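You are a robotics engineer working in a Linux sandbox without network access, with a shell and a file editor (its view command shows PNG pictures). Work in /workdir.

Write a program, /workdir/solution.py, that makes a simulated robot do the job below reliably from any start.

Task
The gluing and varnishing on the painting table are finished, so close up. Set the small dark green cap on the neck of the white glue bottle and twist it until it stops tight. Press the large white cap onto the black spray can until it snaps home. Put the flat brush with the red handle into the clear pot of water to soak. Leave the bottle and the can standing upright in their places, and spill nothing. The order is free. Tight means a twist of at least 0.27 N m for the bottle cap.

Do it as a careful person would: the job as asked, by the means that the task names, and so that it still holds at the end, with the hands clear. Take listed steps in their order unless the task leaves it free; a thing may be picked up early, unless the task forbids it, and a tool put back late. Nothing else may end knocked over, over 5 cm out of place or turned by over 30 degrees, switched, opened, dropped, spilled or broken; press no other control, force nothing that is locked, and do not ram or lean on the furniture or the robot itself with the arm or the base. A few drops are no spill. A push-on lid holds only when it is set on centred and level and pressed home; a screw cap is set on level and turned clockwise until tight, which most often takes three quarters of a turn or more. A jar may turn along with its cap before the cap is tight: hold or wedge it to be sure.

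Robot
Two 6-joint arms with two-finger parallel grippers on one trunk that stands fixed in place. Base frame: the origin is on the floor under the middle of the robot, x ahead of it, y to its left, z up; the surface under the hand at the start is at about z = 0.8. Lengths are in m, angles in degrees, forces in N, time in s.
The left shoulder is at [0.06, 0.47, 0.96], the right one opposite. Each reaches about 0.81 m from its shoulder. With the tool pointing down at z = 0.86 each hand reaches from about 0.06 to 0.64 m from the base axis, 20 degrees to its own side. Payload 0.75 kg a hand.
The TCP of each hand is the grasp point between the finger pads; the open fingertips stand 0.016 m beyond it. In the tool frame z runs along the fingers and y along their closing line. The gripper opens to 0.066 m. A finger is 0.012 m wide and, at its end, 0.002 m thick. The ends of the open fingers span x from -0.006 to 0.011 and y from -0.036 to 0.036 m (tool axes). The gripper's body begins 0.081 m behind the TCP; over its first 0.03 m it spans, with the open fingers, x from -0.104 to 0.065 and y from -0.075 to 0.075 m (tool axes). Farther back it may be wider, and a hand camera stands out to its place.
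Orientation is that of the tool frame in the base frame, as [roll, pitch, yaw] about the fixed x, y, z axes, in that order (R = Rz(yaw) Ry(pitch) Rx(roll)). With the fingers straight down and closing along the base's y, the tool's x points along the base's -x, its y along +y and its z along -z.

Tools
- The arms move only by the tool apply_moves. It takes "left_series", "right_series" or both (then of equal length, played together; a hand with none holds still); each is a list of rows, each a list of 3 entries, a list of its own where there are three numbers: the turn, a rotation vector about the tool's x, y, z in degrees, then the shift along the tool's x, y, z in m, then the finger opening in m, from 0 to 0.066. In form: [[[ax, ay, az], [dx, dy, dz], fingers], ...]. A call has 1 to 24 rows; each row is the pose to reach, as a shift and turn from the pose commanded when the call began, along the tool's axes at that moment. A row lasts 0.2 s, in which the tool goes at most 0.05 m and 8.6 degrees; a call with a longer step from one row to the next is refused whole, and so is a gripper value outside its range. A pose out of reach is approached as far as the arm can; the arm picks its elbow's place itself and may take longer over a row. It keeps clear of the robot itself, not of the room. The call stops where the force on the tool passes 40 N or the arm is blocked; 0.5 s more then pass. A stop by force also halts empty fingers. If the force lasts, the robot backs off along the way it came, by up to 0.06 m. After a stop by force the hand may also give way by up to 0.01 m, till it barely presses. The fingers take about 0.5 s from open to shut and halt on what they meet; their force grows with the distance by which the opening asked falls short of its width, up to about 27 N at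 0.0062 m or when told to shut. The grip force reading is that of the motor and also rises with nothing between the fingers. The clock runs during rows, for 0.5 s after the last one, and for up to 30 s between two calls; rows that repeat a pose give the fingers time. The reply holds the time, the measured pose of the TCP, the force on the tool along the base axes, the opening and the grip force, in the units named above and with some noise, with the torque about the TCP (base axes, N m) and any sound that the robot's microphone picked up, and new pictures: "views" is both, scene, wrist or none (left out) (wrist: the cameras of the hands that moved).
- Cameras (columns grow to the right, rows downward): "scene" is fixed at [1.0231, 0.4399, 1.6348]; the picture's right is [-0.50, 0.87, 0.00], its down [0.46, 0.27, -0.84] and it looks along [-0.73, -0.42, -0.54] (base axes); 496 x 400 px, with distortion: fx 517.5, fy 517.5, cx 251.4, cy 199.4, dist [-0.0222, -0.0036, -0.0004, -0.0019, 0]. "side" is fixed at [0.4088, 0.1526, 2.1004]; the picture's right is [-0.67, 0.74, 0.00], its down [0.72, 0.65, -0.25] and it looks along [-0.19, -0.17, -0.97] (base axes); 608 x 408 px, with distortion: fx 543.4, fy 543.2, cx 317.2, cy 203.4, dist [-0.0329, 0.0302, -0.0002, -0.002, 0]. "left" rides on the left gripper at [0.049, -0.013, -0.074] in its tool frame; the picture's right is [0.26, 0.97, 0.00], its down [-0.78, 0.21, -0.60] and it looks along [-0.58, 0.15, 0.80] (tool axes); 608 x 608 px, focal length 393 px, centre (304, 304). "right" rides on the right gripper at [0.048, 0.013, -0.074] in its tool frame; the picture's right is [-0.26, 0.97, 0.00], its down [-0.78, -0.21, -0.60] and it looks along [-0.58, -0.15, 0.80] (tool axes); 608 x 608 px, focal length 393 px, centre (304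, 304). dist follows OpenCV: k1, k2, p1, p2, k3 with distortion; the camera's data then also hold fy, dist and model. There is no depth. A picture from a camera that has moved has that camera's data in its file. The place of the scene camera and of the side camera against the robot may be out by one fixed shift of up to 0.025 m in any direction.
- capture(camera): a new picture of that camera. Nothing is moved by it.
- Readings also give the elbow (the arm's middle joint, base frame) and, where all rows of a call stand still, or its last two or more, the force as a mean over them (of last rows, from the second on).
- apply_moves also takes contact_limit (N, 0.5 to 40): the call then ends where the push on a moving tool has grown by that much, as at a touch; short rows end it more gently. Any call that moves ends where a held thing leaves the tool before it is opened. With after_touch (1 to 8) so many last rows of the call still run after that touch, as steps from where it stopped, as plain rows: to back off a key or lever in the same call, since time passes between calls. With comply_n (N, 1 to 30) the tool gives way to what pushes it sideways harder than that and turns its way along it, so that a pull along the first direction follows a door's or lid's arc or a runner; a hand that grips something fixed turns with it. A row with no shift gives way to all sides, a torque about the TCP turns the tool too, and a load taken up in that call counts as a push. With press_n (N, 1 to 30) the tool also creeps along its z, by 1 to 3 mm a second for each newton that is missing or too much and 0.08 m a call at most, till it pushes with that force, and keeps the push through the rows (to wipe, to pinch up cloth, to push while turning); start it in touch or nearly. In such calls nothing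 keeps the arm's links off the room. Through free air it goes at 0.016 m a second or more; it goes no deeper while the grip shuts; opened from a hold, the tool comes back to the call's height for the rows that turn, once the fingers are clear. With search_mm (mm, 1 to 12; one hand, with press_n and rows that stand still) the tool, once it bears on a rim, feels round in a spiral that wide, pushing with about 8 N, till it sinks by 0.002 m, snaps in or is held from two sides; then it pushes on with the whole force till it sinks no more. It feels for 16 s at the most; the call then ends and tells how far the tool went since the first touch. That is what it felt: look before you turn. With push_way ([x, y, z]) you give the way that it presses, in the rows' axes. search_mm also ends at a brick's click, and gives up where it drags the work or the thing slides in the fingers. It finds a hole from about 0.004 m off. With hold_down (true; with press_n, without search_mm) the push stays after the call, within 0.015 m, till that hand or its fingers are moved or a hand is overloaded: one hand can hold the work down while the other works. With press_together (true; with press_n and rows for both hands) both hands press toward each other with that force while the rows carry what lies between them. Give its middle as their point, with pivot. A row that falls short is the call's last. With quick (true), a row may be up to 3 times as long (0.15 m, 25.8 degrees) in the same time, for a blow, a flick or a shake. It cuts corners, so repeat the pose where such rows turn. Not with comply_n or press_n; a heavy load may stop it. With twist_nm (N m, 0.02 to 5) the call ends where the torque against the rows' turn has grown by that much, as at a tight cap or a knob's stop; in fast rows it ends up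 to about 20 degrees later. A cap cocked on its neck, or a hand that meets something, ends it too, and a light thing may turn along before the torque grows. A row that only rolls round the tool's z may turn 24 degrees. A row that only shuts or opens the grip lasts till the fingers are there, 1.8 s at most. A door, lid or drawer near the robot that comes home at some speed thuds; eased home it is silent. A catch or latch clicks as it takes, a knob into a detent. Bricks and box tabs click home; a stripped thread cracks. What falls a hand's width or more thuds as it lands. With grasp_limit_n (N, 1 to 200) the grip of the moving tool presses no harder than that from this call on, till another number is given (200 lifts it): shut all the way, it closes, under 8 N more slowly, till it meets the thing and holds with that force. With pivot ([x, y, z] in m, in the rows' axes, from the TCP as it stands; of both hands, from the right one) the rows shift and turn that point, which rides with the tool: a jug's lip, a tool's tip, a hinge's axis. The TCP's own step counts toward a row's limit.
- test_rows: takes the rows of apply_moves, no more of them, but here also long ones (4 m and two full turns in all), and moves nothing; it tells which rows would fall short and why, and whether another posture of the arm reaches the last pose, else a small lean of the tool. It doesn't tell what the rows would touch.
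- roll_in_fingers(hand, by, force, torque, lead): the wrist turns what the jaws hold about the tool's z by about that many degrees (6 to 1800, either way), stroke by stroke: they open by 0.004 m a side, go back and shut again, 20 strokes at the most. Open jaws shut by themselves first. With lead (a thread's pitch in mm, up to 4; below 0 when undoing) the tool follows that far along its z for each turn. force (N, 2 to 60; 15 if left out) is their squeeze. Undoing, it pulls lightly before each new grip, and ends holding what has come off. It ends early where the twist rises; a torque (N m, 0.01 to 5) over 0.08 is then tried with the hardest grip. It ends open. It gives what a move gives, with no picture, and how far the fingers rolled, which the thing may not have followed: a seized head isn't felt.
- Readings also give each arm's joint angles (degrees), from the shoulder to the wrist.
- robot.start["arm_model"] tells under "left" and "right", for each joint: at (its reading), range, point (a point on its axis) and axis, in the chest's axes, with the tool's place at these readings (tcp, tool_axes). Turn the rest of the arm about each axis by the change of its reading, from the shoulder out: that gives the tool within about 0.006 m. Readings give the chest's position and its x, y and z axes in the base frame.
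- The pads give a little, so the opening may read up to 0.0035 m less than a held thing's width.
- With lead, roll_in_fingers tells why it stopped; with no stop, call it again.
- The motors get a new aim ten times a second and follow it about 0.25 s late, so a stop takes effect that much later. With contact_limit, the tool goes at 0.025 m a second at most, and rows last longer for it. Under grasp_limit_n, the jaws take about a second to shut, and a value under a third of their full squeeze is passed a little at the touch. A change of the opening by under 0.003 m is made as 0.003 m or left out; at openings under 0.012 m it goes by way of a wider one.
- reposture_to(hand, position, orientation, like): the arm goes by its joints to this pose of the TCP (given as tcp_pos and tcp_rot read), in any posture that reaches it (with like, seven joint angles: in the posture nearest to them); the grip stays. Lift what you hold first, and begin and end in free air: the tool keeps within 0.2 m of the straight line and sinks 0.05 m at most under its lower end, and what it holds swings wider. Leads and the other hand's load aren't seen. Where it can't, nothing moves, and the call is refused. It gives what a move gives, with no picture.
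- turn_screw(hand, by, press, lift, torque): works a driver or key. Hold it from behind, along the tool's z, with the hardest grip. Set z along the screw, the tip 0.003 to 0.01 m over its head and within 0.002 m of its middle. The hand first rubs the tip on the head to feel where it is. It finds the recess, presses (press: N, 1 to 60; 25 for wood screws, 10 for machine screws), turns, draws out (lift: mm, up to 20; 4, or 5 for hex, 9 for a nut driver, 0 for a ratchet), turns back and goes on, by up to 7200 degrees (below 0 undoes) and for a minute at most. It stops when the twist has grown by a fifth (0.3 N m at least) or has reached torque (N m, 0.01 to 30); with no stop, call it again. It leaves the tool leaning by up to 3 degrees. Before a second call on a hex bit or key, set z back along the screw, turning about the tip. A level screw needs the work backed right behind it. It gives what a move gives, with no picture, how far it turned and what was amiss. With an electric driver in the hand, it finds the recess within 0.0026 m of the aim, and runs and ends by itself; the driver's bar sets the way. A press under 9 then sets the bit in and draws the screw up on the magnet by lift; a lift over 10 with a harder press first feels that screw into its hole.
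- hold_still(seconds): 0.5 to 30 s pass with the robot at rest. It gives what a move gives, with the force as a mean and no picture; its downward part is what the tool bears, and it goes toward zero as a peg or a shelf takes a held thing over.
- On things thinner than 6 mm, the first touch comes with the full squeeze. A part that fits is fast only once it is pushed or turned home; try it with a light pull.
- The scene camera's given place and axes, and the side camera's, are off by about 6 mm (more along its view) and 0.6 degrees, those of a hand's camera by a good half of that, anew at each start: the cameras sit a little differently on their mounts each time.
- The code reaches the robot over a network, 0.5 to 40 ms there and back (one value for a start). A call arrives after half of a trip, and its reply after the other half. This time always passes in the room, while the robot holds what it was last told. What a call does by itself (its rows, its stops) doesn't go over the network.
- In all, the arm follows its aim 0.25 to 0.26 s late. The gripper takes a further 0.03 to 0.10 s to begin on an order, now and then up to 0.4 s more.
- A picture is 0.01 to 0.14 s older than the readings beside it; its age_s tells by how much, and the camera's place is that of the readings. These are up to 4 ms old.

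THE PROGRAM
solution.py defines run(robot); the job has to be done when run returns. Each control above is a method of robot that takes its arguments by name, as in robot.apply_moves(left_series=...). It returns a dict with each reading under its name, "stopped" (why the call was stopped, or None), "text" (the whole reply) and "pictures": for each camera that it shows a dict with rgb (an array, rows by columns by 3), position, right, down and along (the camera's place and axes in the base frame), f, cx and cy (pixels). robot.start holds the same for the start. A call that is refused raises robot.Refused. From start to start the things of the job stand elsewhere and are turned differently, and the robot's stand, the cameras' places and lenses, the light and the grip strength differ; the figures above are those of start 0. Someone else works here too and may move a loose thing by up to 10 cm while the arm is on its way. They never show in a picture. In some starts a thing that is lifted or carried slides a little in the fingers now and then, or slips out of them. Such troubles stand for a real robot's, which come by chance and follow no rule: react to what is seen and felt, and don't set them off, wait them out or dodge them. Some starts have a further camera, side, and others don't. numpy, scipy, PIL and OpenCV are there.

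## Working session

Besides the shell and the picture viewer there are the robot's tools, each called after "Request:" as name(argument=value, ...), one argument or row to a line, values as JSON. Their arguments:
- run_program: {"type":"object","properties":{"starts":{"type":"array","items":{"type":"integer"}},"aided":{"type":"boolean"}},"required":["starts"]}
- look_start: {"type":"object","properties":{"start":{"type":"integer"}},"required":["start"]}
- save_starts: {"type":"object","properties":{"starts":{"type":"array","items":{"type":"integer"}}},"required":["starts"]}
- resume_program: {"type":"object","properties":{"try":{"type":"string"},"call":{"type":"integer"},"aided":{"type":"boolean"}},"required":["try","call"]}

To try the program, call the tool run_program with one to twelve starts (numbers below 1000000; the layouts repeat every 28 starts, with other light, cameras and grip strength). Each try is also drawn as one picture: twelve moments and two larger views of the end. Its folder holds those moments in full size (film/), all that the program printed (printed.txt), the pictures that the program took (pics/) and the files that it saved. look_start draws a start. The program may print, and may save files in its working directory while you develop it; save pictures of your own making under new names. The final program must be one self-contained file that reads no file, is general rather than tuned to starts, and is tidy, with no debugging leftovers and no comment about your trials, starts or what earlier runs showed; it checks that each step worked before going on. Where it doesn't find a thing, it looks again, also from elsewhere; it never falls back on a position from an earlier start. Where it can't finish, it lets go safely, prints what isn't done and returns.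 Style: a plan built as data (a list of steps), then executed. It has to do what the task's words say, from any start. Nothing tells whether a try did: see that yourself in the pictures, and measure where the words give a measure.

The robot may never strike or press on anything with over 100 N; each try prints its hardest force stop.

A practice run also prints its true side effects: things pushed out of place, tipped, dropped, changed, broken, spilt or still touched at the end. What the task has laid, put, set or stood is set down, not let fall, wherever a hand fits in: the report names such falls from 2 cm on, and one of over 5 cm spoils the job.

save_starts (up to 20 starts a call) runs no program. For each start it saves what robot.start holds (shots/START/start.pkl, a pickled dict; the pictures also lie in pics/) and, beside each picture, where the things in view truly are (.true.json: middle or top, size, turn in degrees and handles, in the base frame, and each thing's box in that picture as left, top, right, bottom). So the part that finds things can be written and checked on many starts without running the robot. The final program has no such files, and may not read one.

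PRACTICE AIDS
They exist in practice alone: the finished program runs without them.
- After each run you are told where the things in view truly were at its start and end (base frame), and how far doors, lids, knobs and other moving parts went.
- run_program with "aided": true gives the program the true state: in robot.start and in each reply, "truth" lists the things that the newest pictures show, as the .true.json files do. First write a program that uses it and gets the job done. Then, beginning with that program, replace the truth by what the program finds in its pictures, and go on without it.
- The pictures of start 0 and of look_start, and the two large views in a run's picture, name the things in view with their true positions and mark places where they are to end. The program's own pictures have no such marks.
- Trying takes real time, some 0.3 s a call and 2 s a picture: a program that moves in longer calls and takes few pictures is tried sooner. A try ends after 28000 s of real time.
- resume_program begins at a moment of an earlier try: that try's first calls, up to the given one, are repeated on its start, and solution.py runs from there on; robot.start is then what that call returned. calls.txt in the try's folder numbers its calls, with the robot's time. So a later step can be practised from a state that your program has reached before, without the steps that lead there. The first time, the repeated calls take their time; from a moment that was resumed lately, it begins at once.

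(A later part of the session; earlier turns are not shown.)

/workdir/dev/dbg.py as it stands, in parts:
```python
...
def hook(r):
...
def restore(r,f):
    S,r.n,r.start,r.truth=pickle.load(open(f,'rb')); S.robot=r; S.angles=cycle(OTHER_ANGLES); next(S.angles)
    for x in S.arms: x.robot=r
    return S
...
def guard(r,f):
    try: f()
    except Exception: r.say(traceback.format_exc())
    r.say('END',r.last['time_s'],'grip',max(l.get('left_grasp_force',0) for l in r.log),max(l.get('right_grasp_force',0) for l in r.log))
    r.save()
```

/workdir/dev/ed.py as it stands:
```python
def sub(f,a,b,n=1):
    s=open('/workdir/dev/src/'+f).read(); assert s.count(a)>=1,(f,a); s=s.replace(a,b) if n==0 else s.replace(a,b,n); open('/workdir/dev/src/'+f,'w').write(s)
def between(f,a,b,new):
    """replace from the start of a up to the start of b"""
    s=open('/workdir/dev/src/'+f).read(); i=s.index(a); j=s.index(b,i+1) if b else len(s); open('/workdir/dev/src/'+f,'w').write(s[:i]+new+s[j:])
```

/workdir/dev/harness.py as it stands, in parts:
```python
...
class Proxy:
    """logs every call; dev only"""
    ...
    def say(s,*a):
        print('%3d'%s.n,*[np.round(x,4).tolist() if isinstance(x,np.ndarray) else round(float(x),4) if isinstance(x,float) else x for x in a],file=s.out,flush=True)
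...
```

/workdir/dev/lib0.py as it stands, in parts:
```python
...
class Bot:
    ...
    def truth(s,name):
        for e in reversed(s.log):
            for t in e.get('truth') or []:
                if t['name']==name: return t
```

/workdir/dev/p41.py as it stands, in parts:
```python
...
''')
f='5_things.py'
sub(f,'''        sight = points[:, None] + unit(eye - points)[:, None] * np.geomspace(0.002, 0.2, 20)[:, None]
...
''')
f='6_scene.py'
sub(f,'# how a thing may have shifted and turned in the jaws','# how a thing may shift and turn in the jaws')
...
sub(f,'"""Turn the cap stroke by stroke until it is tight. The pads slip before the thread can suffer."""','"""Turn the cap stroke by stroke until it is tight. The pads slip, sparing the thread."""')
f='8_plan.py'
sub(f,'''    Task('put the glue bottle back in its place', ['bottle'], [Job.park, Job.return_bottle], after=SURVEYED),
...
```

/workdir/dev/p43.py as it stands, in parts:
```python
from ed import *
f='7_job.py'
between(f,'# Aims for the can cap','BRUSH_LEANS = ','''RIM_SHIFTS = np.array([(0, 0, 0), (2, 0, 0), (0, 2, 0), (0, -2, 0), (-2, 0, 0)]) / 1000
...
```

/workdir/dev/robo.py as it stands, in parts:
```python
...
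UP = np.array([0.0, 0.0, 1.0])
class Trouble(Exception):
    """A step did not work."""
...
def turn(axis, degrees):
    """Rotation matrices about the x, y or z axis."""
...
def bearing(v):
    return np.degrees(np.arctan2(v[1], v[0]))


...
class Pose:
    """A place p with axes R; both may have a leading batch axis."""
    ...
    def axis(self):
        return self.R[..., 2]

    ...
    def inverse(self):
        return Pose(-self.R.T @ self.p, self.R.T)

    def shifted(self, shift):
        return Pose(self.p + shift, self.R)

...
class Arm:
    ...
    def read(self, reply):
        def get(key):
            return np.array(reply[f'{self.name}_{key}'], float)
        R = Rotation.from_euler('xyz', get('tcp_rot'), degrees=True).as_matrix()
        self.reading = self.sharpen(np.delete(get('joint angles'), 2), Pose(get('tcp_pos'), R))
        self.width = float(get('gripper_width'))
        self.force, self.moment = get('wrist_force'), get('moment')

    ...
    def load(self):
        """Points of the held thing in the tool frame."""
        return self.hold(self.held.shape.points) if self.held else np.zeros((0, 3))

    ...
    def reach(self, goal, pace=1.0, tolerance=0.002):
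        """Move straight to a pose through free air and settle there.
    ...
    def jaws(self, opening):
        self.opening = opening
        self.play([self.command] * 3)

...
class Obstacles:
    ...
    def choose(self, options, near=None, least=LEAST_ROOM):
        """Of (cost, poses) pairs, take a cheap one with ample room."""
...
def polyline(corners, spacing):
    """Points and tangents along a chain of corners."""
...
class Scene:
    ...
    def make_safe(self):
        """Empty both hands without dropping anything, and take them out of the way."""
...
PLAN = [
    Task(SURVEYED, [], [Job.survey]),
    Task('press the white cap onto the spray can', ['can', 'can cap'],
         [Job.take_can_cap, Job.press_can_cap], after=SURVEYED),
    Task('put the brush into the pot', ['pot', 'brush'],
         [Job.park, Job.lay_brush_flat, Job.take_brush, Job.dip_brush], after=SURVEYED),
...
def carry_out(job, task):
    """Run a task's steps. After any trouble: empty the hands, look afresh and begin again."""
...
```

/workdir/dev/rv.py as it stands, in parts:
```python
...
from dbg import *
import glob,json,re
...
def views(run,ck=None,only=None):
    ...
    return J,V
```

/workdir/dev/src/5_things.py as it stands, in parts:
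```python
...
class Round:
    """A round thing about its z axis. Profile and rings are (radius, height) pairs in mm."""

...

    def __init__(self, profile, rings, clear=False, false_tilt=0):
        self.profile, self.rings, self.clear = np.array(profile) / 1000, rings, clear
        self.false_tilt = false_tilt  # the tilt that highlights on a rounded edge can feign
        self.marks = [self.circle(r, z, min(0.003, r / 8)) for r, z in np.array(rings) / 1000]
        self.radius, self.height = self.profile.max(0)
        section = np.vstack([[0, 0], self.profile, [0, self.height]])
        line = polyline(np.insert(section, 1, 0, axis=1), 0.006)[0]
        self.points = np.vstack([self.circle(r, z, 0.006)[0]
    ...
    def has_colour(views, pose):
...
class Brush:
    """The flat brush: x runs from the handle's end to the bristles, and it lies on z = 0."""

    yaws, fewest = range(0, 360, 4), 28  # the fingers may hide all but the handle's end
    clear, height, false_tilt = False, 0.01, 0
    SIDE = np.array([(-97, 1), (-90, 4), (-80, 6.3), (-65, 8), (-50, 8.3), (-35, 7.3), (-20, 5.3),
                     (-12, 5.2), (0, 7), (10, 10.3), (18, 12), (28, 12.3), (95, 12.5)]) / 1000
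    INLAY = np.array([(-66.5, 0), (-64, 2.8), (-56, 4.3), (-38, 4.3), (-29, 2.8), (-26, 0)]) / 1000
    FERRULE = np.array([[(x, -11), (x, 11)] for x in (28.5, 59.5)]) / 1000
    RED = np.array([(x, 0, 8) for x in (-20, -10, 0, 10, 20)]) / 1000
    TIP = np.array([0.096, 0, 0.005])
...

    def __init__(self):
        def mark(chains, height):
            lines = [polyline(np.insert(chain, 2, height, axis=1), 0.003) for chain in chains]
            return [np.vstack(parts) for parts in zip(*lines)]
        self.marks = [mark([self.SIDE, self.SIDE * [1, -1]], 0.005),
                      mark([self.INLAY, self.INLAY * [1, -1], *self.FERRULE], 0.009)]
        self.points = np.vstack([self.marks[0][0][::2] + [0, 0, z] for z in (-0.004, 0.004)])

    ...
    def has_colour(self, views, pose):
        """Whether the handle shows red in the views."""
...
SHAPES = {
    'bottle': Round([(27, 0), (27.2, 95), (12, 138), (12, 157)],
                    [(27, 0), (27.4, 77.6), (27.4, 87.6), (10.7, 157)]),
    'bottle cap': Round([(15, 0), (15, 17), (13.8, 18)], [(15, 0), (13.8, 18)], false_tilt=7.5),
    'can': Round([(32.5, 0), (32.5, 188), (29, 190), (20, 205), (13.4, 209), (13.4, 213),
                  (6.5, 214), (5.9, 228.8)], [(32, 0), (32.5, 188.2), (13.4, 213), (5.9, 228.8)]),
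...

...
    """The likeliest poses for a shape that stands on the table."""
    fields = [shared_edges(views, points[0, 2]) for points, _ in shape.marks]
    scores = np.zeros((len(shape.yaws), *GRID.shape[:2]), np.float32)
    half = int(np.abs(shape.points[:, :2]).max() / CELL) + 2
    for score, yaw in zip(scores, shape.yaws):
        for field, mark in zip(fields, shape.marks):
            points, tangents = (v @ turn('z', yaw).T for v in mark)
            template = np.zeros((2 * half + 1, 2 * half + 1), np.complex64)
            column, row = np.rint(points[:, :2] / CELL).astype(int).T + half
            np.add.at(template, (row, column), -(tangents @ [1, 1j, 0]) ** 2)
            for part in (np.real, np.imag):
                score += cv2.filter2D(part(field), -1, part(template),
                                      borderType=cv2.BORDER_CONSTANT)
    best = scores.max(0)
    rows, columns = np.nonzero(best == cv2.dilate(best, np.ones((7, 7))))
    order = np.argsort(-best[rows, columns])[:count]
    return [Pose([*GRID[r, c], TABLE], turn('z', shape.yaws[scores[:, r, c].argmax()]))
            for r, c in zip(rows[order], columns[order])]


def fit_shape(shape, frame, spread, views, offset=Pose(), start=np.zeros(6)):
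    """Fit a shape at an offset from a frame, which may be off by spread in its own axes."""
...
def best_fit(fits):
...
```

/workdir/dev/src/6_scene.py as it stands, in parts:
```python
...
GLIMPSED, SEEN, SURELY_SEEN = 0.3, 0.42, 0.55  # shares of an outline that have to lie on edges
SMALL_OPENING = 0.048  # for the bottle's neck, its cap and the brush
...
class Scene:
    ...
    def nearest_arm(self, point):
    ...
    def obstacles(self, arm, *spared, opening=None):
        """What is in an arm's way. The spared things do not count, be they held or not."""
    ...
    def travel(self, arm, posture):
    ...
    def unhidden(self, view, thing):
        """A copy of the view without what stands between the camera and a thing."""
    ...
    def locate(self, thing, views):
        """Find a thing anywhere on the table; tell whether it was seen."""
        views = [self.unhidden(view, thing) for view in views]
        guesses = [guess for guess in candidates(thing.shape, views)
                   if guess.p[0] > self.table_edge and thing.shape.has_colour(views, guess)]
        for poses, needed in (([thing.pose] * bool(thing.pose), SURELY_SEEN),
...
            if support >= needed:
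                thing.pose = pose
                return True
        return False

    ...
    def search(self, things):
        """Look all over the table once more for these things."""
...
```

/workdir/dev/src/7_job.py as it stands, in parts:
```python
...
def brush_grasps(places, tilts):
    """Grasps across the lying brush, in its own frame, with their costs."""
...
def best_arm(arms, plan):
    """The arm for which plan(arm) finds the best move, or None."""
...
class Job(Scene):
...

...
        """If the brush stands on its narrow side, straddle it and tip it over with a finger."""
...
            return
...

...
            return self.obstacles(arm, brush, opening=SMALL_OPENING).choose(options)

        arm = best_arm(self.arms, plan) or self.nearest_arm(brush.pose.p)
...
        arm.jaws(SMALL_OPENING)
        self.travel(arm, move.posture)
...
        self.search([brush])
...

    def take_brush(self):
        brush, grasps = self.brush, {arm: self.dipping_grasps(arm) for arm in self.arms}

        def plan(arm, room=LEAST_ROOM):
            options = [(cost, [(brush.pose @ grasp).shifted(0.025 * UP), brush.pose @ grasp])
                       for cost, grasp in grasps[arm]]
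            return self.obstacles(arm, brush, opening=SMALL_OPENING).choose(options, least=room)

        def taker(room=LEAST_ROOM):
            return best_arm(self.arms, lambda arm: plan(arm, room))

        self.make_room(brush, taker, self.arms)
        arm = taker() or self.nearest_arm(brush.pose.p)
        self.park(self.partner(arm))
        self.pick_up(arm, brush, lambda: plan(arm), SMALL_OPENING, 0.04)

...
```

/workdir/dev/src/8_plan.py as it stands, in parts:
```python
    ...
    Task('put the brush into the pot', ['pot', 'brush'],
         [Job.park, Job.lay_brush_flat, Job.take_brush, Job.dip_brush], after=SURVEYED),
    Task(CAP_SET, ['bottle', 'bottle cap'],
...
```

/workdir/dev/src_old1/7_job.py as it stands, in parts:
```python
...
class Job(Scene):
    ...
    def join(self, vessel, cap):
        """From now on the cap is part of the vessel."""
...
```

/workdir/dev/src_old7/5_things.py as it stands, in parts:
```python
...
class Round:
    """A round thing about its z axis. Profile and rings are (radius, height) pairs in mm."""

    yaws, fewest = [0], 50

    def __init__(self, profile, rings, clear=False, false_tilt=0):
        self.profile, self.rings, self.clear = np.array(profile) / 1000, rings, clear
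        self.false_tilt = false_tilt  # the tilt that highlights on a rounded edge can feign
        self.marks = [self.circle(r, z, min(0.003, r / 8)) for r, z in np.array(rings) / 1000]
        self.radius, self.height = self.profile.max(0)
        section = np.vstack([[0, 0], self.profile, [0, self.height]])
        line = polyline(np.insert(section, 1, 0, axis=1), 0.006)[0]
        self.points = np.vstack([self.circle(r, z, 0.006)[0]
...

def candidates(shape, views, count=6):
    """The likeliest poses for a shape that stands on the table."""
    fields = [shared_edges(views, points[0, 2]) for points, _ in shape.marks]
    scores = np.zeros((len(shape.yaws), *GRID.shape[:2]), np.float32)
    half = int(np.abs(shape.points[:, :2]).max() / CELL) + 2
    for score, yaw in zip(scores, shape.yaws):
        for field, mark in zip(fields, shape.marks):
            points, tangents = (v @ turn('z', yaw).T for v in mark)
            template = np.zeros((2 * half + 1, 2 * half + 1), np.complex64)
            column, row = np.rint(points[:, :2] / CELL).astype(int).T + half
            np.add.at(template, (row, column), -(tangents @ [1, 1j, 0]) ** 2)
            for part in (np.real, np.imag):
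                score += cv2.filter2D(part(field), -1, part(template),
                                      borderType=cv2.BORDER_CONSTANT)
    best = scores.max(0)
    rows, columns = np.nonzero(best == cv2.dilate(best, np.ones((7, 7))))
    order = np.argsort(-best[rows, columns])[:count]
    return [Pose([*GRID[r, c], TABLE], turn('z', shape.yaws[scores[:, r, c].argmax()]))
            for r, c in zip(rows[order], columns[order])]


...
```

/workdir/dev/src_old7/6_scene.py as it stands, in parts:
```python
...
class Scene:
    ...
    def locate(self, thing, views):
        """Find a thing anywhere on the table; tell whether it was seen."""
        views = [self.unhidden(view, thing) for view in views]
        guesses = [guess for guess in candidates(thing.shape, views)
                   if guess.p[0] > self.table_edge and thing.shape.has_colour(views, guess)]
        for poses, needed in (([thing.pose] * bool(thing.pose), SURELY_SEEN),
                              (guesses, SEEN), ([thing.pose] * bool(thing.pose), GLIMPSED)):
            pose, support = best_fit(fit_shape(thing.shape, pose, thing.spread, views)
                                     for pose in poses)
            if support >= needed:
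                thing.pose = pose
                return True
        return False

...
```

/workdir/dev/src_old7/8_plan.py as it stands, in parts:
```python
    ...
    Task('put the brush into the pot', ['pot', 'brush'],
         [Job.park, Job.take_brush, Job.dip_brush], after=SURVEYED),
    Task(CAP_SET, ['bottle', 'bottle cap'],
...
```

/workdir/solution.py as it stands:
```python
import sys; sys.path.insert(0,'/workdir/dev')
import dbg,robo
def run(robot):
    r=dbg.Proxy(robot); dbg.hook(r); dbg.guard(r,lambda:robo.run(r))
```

View /workdir/view/a.png

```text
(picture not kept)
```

```bash
cd /workdir/dev; python - <<'E'
from ed import *
sub('5_things.py',"    yaws, fewest = [0], 50\n","    yaws, stances, fewest = [0], [Pose()], 50\n")
sub('5_things.py',"""    TIP = np.array([0.096, 0, 0.005])
""","""    TIP = np.array([0.096, 0, 0.005])
    ON_EDGE = Pose([0, 0.005, 0.012], turn('y', -2.7) @ turn('x', 90))  # as it may land if it falls
    stances = [Pose(), ON_EDGE]
""")
sub('5_things.py',"def candidates(shape, views, count=6):","def candidates(shape, views, count=60):")
sub('6_scene.py',"""                              (guesses, SEEN), ([thing.pose] * bool(thing.pose), GLIMPSED)):
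            pose, support = best_fit(fit_shape(thing.shape, pose, thing.spread, views)
                                     for pose in poses)
""","""                              (guesses[:6], SEEN), ([thing.pose] * bool(thing.pose), GLIMPSED)):
            pose, support = best_fit(fit_shape(thing.shape, pose, thing.spread, views, stance)
                                     for pose, stance in product(poses, thing.shape.stances))
""")
sub('7_job.py',"""    def take_brush(self):
""","""    def lay_brush_flat(self):
        \"\"\"If the brush stands on its narrow side, straddle it and tip it over with a finger.\"\"\"
        brush = self.brush
        if brush.pose.axis[2] > 0.5:
            return
        frame = (brush.pose @ Brush.ON_EDGE.inverse()).shifted(0.016 * UP)

        def plan(arm):
            options = [(cost, [(frame @ grasp).shifted(shift) for shift in (
                0.03 * UP, 0 * UP, push * brush.pose.axis, push * brush.pose.axis + 0.03 * UP)])
                for cost, grasp in brush_grasps((0.045, 0.025, 0.07), range(-40, 41, 20))
                for push in (0.035, -0.035)]
            return self.obstacles(arm, brush, opening=SMALL_OPENING).choose(options)

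        arm = best_arm(self.arms, plan) or self.nearest_arm(brush.pose.p)
        move = plan(arm)
        arm.jaws(SMALL_OPENING)
        self.travel(arm, move.posture)
        for pose in move.poses:
            arm.reach(pose, 0.3)
        self.search([brush])
        if brush.pose.axis[2] < 0.5:
            raise Trouble('the brush does not lie flat')

    def take_brush(self):
""")
sub('8_plan.py',"[Job.park, Job.take_brush, Job.dip_brush]","[Job.park, Job.lay_brush_flat, Job.take_brush, Job.dip_brush]")
E
python build.py; cat > t23.py <<'E'
from rv import *
import time,sys
def test(run,a,b,ck):
    d='/workdir/runs/'+run
    J,V=views(run,d+'/'+ck+'.pkl',only=set(range(a,b+1)))
    br=J.things['brush']; br.shape=SHAPES['brush']; W=[J.unhidden(v,br) for v in V.values()]
    t=time.time(); G=[(i,g) for i,g in enumerate(candidates(br.shape,W)) if g.p[0]>J.table_edge and br.shape.has_colour(W,g)]
    T=[v.truth['small brush'] for v in V.values() if 'small brush' in v.truth][0]
    o=[]
    for i,g in G[:6]:
        f=[fit_shape(br.shape,g,br.spread,W,s) for s in br.shape.stances]
        o.append('%d d%.0f %.2f/%.2f'%(i,1e3*np.linalg.norm(g.p[:2]-T['centre'][:2]),f[0][1],f[1][1]))
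    print(run,len(W),'%.0fs'%(time.time()-t),' | '.join(o),flush=True)
if sys.argv[1]=='e':
    for a,b,ck in ((95,135,'ck_135'),(136,171,'ck_171'),(172,203,'ck_203'),(204,237,'ck_237')): test('042_start153',a,b,ck)
else:
    for d in sorted(glob.glob('/workdir/runs/'+sys.argv[1]+'*')):
        ck=sorted(glob.glob(d+'/ck_*.pkl'))[1]; test(d.split('/')[-1],0,int(ck[-7:-4]),ck.split('/')[-1][:-4])
E
export OMP_NUM_THREADS=1; (timeout 550 python t23.py e; timeout 400 python t23.py 042) > t23a.txt 2>&1 & timeout 550 python t23.py 040 > t23b.txt 2>&1; wait; cat t23a.txt t23b.txt
```

```text
042_start153 14 5s 12 d9 0.41/0.46
042_start153 14 8s 4 d7 0.39/0.48
042_start153 14 7s 6 d7 0.37/0.46
042_start153 14 7s 11 d9 0.42/0.46
042_start126 14 7s 0 d6 0.63/0.40 | 32 d27 0.38/0.36
042_start131 14 9s 0 d4 0.67/0.42 | 1 d26 0.42/0.37 | 10 d97 0.44/0.35 | 17 d79 0.33/0.36
042_start146 14 7s 0 d4 0.61/0.39 | 53 d94 0.40/0.40
042_start147 14 9s 0 d6 0.59/0.39 | 55 d25 0.40/0.27
042_start148 14 8s 0 d3 0.64/0.37 | 1 d26 0.39/0.33 | 11 d46 0.32/0.37
042_start149 14 8s 0 d3 0.61/0.38 | 10 d29 0.36/0.34
042_start151 14 6s 0 d6 0.60/0.36 | 20 d24 0.40/0.32 | 29 d47 0.29/0.40
042_start152 14 9s 0 d5 0.62/0.36 | 2 d29 0.42/0.37 | 18 d64 0.29/0.34
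042_start153 14 8s 0 d3 0.58/0.42 | 2 d27 0.37/0.31
042_start154 14 7s 0 d4 0.65/0.37 | 44 d28 0.41/0.31
042_start155 14 6s 0 d4 0.70/0.41 | 40 d94 0.48/0.42 | 42 d28 0.42/0.38
042_start156 14 8s 0 d4 0.65/0.36 | 2 d32 0.40/0.33 | 4 d36 0.33/0.36 | 20 d64 0.33/0.37
040_start126 14 5s 0 d6 0.66/0.39 | 39 d27 0.37/0.38
040_start131 14 7s 0 d6 0.66/0.42 | 1 d26 0.42/0.40 | 9 d97 0.44/0.37 | 17 d79 0.33/0.36
040_start135 14 8s 0 d2 0.64/0.41 | 1 d30 0.40/0.37 | 43 d44 0.25/0.26
040_start138 14 9s 0 d1 0.62/0.37 | 1 d69 0.43/0.35 | 19 d29 0.37/0.35
040_start139 14 8s 0 d10 0.59/0.39 | 13 d24 0.34/0.35 | 53 d43 0.25/0.27
040_start140 14 8s 0 d2 0.65/0.34 | 13 d29 0.36/0.34
040_start141 14 7s 0 d1 0.56/0.37 | 16 d30 0.35/0.32
040_start142 14 9s 0 d6 0.64/0.41 | 1 d41 0.34/0.35 | 5 d30 0.37/0.35
040_start143 14 9s 0 d5 0.64/0.40 | 2 d27 0.38/0.31 | 30 d76 0.36/0.32
040_start144 14 7s 0 d2 0.61/0.36 | 14 d27 0.32/0.35 | 35 d95 0.36/0.35
040_start145 14 6s 0 d8 0.67/0.48 | 35 d20 0.45/0.34
040_start146 14 6s 0 d4 0.62/0.37 | 57 d94 0.42/0.40
```

```bash
cd /workdir/dev; ls ../runs/042_start153 | grep ck_ | head -12 | tr '\n' ' '; cat > e4.py <<'E'
import sys; sys.path.insert(0,'/workdir/dev')
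import dbg,robo
from dbg import *
CK=open('/workdir/dev/ck.txt').read().strip()
def run(robot):
    r=dbg.Proxy(robot); dbg.hook(r)
    def go():
        J=restore(r,CK); J.brush.shape=SHAPES['brush']; J.make_safe(); J.search([J.pot,J.brush])
        r.say(carry_out(J,PLAN[2]))
    dbg.guard(r,go)
E
echo /workdir/runs/042_start153/ck_094.pkl > ck.txt; cp e4.py ../solution.py
```

```text
ck_000.pkl ck_033.pkl ck_046.pkl ck_067.pkl ck_068.pkl ck_087.pkl ck_094.pkl ck_135.pkl ck_171.pkl ck_203.pkl ck_237.pkl ck_273.pkl 
```

Request:
resume_program(
  try="042_start153",
  call=94,
  aided=true,
)

```text
start 153: the program ran to its end; ended at 1079 s after 369 calls; force stops 0; side effects: none; picture: runs/043_start153/film.png
truly, at the start (base frame, m): glue bottle middle [0.473, 0.139, 0.878], turned -62.0 degrees; spray can middle [0.517, -0.267, 0.905], turned -41.0 degrees; small brush middle [0.377, -0.033, 0.805], turned 96.0 degrees; brush pot middle [0.48, -0.024, 0.86], turned -160.0 degrees; spray nozzle middle [0.517, -0.267, 1.022], slid to -0.0 (shut 0.0, open 0.003); bottle cap middle [0.39, 0.13, 0.809], turned -90.0 degrees; spray can cap middle [0.41, -0.31, 0.827], turned -90.0 degrees
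truly, at the end (base frame, m): glue bottle middle [0.473, 0.139, 0.878], turned -62.0 degrees; spray can middle [0.517, -0.267, 0.905], turned -41.0 degrees; small brush middle [0.439, -0.1, 0.812], turned -153.0 degrees; brush pot middle [0.48, -0.024, 0.86], turned -160.0 degrees; spray can cap middle [0.517, -0.267, 1.016], turned -45.0 degrees; spray nozzle middle [0.517, -0.267, 1.022], slid to -0.0 (shut 0.0, open 0.003); bottle cap middle [0.39, 0.13, 0.809], turned -90.0 degrees
truly, parts that move: spray nozzle slides from 0 (shut) to 3 (open) mm: -0 at the start, -0 to -0 on the way, -0 at the end
Trouble while trying to put the brush into the pot: the brush does not lie flat.
Trouble while trying to put the brush into the pot: the brush is not where it was.
Trouble while trying to put the brush into the pot: did not find the brush.
Trouble while trying to put the brush into the pot: did not find the brush.
Trouble while trying to put the brush into the pot: did not find the brush.
Trouble while trying to put the brush into the pot: did not find the brush.
```

```bash
cd /workdir/runs/043_start153; grep -vE "LOCATE (can|bottle|pot)" dev.txt | cut -c1-190 | head -50; python - <<'E'
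import pickle
L=pickle.load(open('log.pkl','rb')); last=None
for l in L:
    for t in l.get('truth') or []:
        if t['name']=='small brush' and (t['centre'],t['yaw'],t['tilt'])!=last: last=(t['centre'],t['yaw'],t['tilt']); print(l['n'],last)
E
```

```text
 94 ===== make_safe 205.2
 95 jaws right 0.048 -> 0.0479 at [0.3726, -0.0438, 1.1311]
 98 reach right [0.3507, -0.0601, 1.1848] calls 3 err [-0.4, 0.7, -2.4] [0.1, 0.1, -0.1] q [59.0, 18.0, 45.0, -11.0, 92.0, -141.0]
135 LOCATE brush 14 True sup 0.51 p [0.4359, -0.1082, 0.8095] moved [60.8, -70.8, 6.5] err [-2.1, -9.2]
135 ===== park 289.3
135 ===== lay_brush_flat 289.3
136 jaws right 0.048 -> 0.0479 at [0.2721, -0.3509, 1.1556]
140 reach right [0.3743, -0.0629, 0.8584] calls 2 err [0.2, -0.5, -1.3] [-0.0, -0.2, 0.0] q [60.0, 39.0, 73.0, -21.0, 71.0, -80.0]
142 reach right [0.3743, -0.0629, 0.8284] calls 2 err [-1.4, 0.8, 1.1] [-0.0, 0.1, -0.0] q [60.0, 41.0, 75.0, -22.0, 67.0, -78.0]
144 reach right [0.3554, -0.0924, 0.8284] calls 2 err [0.1, -0.1, -0.7] [0.2, -0.2, -0.0] q [60.0, 35.0, 86.0, -23.0, 62.0, -76.0]
145 reach right [0.3554, -0.0924, 0.8584] calls 1 err [1.1, 1.0, 1.2] [0.1, -0.2, 0.0] q [60.0, 32.0, 85.0, -22.0, 65.0, -78.0]
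183 LOCATE brush 14 True sup 0.46 p [0.4371, -0.1087, 0.81] moved [1.2, -0.5, 0.5] err [-1.9, -10.7]
183 !!!!! Trouble('the brush does not lie flat')
183 ===== make_safe 404.8
215 LOCATE brush 14 True sup 0.52 p [0.4379, -0.1085, 0.809] moved [0.8, 0.2, -1.0] err [-1.1, -10.5]
215 ===== park 484.5
215 ===== lay_brush_flat 484.5
216 jaws right 0.048 -> 0.0479 at [0.2734, -0.3494, 1.1623]
222 reach right [0.3903, -0.0889, 0.858] calls 3 err [0.6, 0.7, 1.8] [-0.3, -0.0, -0.1] q [56.0, 33.0, 84.0, -22.0, 60.0, -96.0]
224 reach right [0.3903, -0.0889, 0.828] calls 2 err [-1.1, 0.1, 0.8] [0.0, -0.1, -0.5] q [57.0, 35.0, 86.0, -23.0, 55.0, -94.0]
226 reach right [0.3802, -0.1224, 0.828] calls 2 err [-0.3, 0.4, 0.4] [0.0, 0.0, 0.3] q [55.0, 30.0, 95.0, -25.0, 51.0, -92.0]
230 reach right [0.3802, -0.1224, 0.858] calls 4 err [-1.3, 0.8, -2.5] [-0.4, -0.3, -0.0] q [55.0, 27.0, 94.0, -23.0, 56.0, -95.0]
266 LOCATE brush 14 True sup 0.45 p [0.4377, -0.1023, 0.8048] moved [-0.3, 6.1, -4.3] err [-1.3, -3.3]
266 ===== take_brush 601.4
270 locate brush 1 True sup 0.47 p [0.434, -0.1028, 0.8044] moved [-3.6, -0.4, -0.3] err [-5.0, -3.8]
274 reach right [0.3837, -0.1123, 0.8444] calls 4 err [-1.1, 0.9, 1.5] [-0.3, -0.1, 0.2] q [53.0, 26.0, 99.0, -21.0, 42.0, -123.0]
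275 locate brush 1 False sup 0.36 p [0.4319, -0.1052, 0.8053] moved [-2.2, -2.5, 0.9] err [-7.1, -6.2]
275 !!!!! Trouble('the brush is not where it was')
275 ===== make_safe 636.8
314 LOCATE brush 14 True sup 0.54 p [0.4401, -0.1101, 0.8099] moved [6.0, -7.4, 5.5] err [1.1, -11.1]
314 ===== park 719.4
314 ===== lay_brush_flat 719.4
315 jaws right 0.048 -> 0.0479 at [0.2717, -0.3499, 1.1576]
320 reach right [0.368, -0.1196, 0.8604] calls 2 err [-0.6, 0.3, 1.3] [-0.2, -0.3, -0.3] q [49.0, 29.0, 87.0, 0.0, 64.0, -143.0]
322 reach right [0.368, -0.1196, 0.8304] calls 2 err [-0.1, -0.3, 0.3] [0.0, -0.1, 0.1] q [49.0, 32.0, 89.0, 0.0, 59.0, -143.0]
325 reach right [0.3749, -0.1539, 0.8304] calls 3 err [-0.2, 0.5, -0.5] [0.1, -0.1, 0.3] q [45.0, 28.0, 95.0, 0.0, 57.0, -146.0]
326 reach right [0.3749, -0.1539, 0.8604] calls 1 err [0.7, 0.7, -0.6] [0.2, 0.2, 0.3] q [45.0, 25.0, 93.0, 0.0, 61.0, -146.0]
361 LOCATE brush 14 False sup 0.29 p [0.4397, -0.1093, 0.8153] moved [-0.4, 0.9, 5.4] err [0.7, -9.3]
361 !!!!! Trouble('did not find the brush')
361 ===== make_safe 834.6
395 LOCATE brush 14 False sup 0.27 p [0.441, -0.1064, 0.8168] moved [0.9, 3.7, 6.8] err [2.0, -6.4]
395 ===== make_safe 917.0
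431 LOCATE brush 14 False sup 0.29 p [0.4394, -0.1094, 0.8138] moved [-0.7, 0.7, 3.8] err [0.4, -9.4]
431 ===== make_safe 1002.3
463 LOCATE brush 14 False sup 0.27 p [0.4397, -0.1096, 0.8151] moved [-0.3, 0.5, 5.2] err [0.7, -9.6]
463 ===== make_safe 1078.9
463 False
463 END 1078.9 grip 0.3 24.1
0 ([0.438, -0.099, 0.812], 147.0, 90)
143 ([0.439, -0.098, 0.812], 163.0, 90)
225 ([0.439, -0.098, 0.812], -172.0, 90)
226 ([0.439, -0.099, 0.812], -171.0, 90)
227 ([0.439, -0.099, 0.812], -168.0, 90)
323 ([0.439, -0.1, 0.812], -154.0, 90)
324 ([0.439, -0.1, 0.812], -153.0, 90)
```

```bash
cd /workdir/dev; cat > t24.py <<'E'
from rv import *
import time,sys
class Edge(Brush):
    height=0.028
    def __init__(s,t=0.002,tilt=2.7,z=0.012):
        stance=Pose([0,0,z],turn('y',-tilt)@turn('x',90))
        def mark(chains,h):
            lines=[polyline(stance(np.insert(c,2,h,axis=1)),0.003) for c in chains]
            return [np.vstack(p) for p in zip(*lines)]
        s.faces={k:[mark([s.SIDE],-k*t),mark([s.SIDE*[1,-1],*s.FERRULE],k*t)] for k in (1,-1)}
    def outline(s,eye):
        return [np.vstack(p) for p in zip(*s.faces[1 if eye[1]<0 else -1])]
E=Edge()
def test(run,a,b,ck):
    d='/workdir/runs/'+run
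    P=pickle.load(open(d+'/log.pkl','rb'))
    if run.startswith('043') and P[1]['n']==95: pass
    J,V=views(run,d+'/'+ck+'.pkl',only=set(range(a,b+1)))
    br=J.things['brush']; br.shape=SHAPES['brush']; W=[J.unhidden(v,br) for v in V.values()]
    G=[(i,g) for i,g in enumerate(candidates(br.shape,W,400)) if g.p[0]>J.table_edge and br.shape.has_colour(W,g)]
    T=[v.truth['small brush'] for v in V.values() if 'small brush' in v.truth][0]
    o=[]
    for i,g in G[:4]+[(-1,Pose([T['centre'][0],T['centre'][1]-.005,.8],turn('z',T['yaw'])))]:
        f=[fit_shape(br.shape,g,br.spread,W,s) for s in br.shape.stances]
        o.append('%d d%.0f y%.0f %.2f/%.2f/%.2f c%d'%(i,1e3*np.linalg.norm(g.p[:2]-T['centre'][:2]),bearing(g.R[:,0])-T['yaw'],f[0][1],f[1][1],fit_shape(E,g,br.spread,W)[1],br.shape.has_colour(W,g)))
    print(run,len(W),' | '.join(o),flush=True)
for a,b in ((146,183),(231,266),(276,314),(327,361),(362,395),(396,431)): test('043_start153',a,b,'ck_%03d'%b)
E
ls ../runs/043_start153/pics | head -8 | tr '\n' ' '; OMP_NUM_THREADS=1 timeout 550 python t24.py
```

```text
127_left.json 127_left.png 130_left.json 130_left.png 132_left.json 132_left.png 134_left.json 134_left.png 043_start153 14 11 d8 y1 0.42/0.46/0.58 c1 | -1 d5 y0 0.42/0.44/0.59 c1
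043_start153 14 39 d7 y0 0.45/0.41/0.56 c1 | 127 d23 y-4 0.39/0.34/0.44 c1 | 286 d35 y188 0.32/0.30/0.36 c1 | -1 d5 y0 0.45/0.42/0.56 c1
043_start153 14 52 d5 y0 0.43/0.54/0.60 c1 | 142 d31 y-4 0.36/0.35/0.42 c1 | 315 d35 y188 0.33/0.29/0.35 c1 | 360 d52 y188 0.32/0.30/0.33 c1 | -1 d5 y0 0.43/0.53/0.60 c1
043_start153 14 137 d1 y-3 0.38/0.48/0.59 c1 | 334 d37 y185 0.28/0.33/0.37 c1 | -1 d5 y0 0.37/0.48/0.58 c1
043_start153 14 149 d6 y1 0.37/0.46/0.52 c1 | 187 d31 y-3 0.31/0.42/0.40 c1 | -1 d5 y0 0.37/0.46/0.53 c1
043_start153 14 124 d1 y-3 0.37/0.47/0.58 c1 | 347 d34 y185 0.29/0.34/0.39 c1 | -1 d5 y0 0.36/0.48/0.59 c1
```

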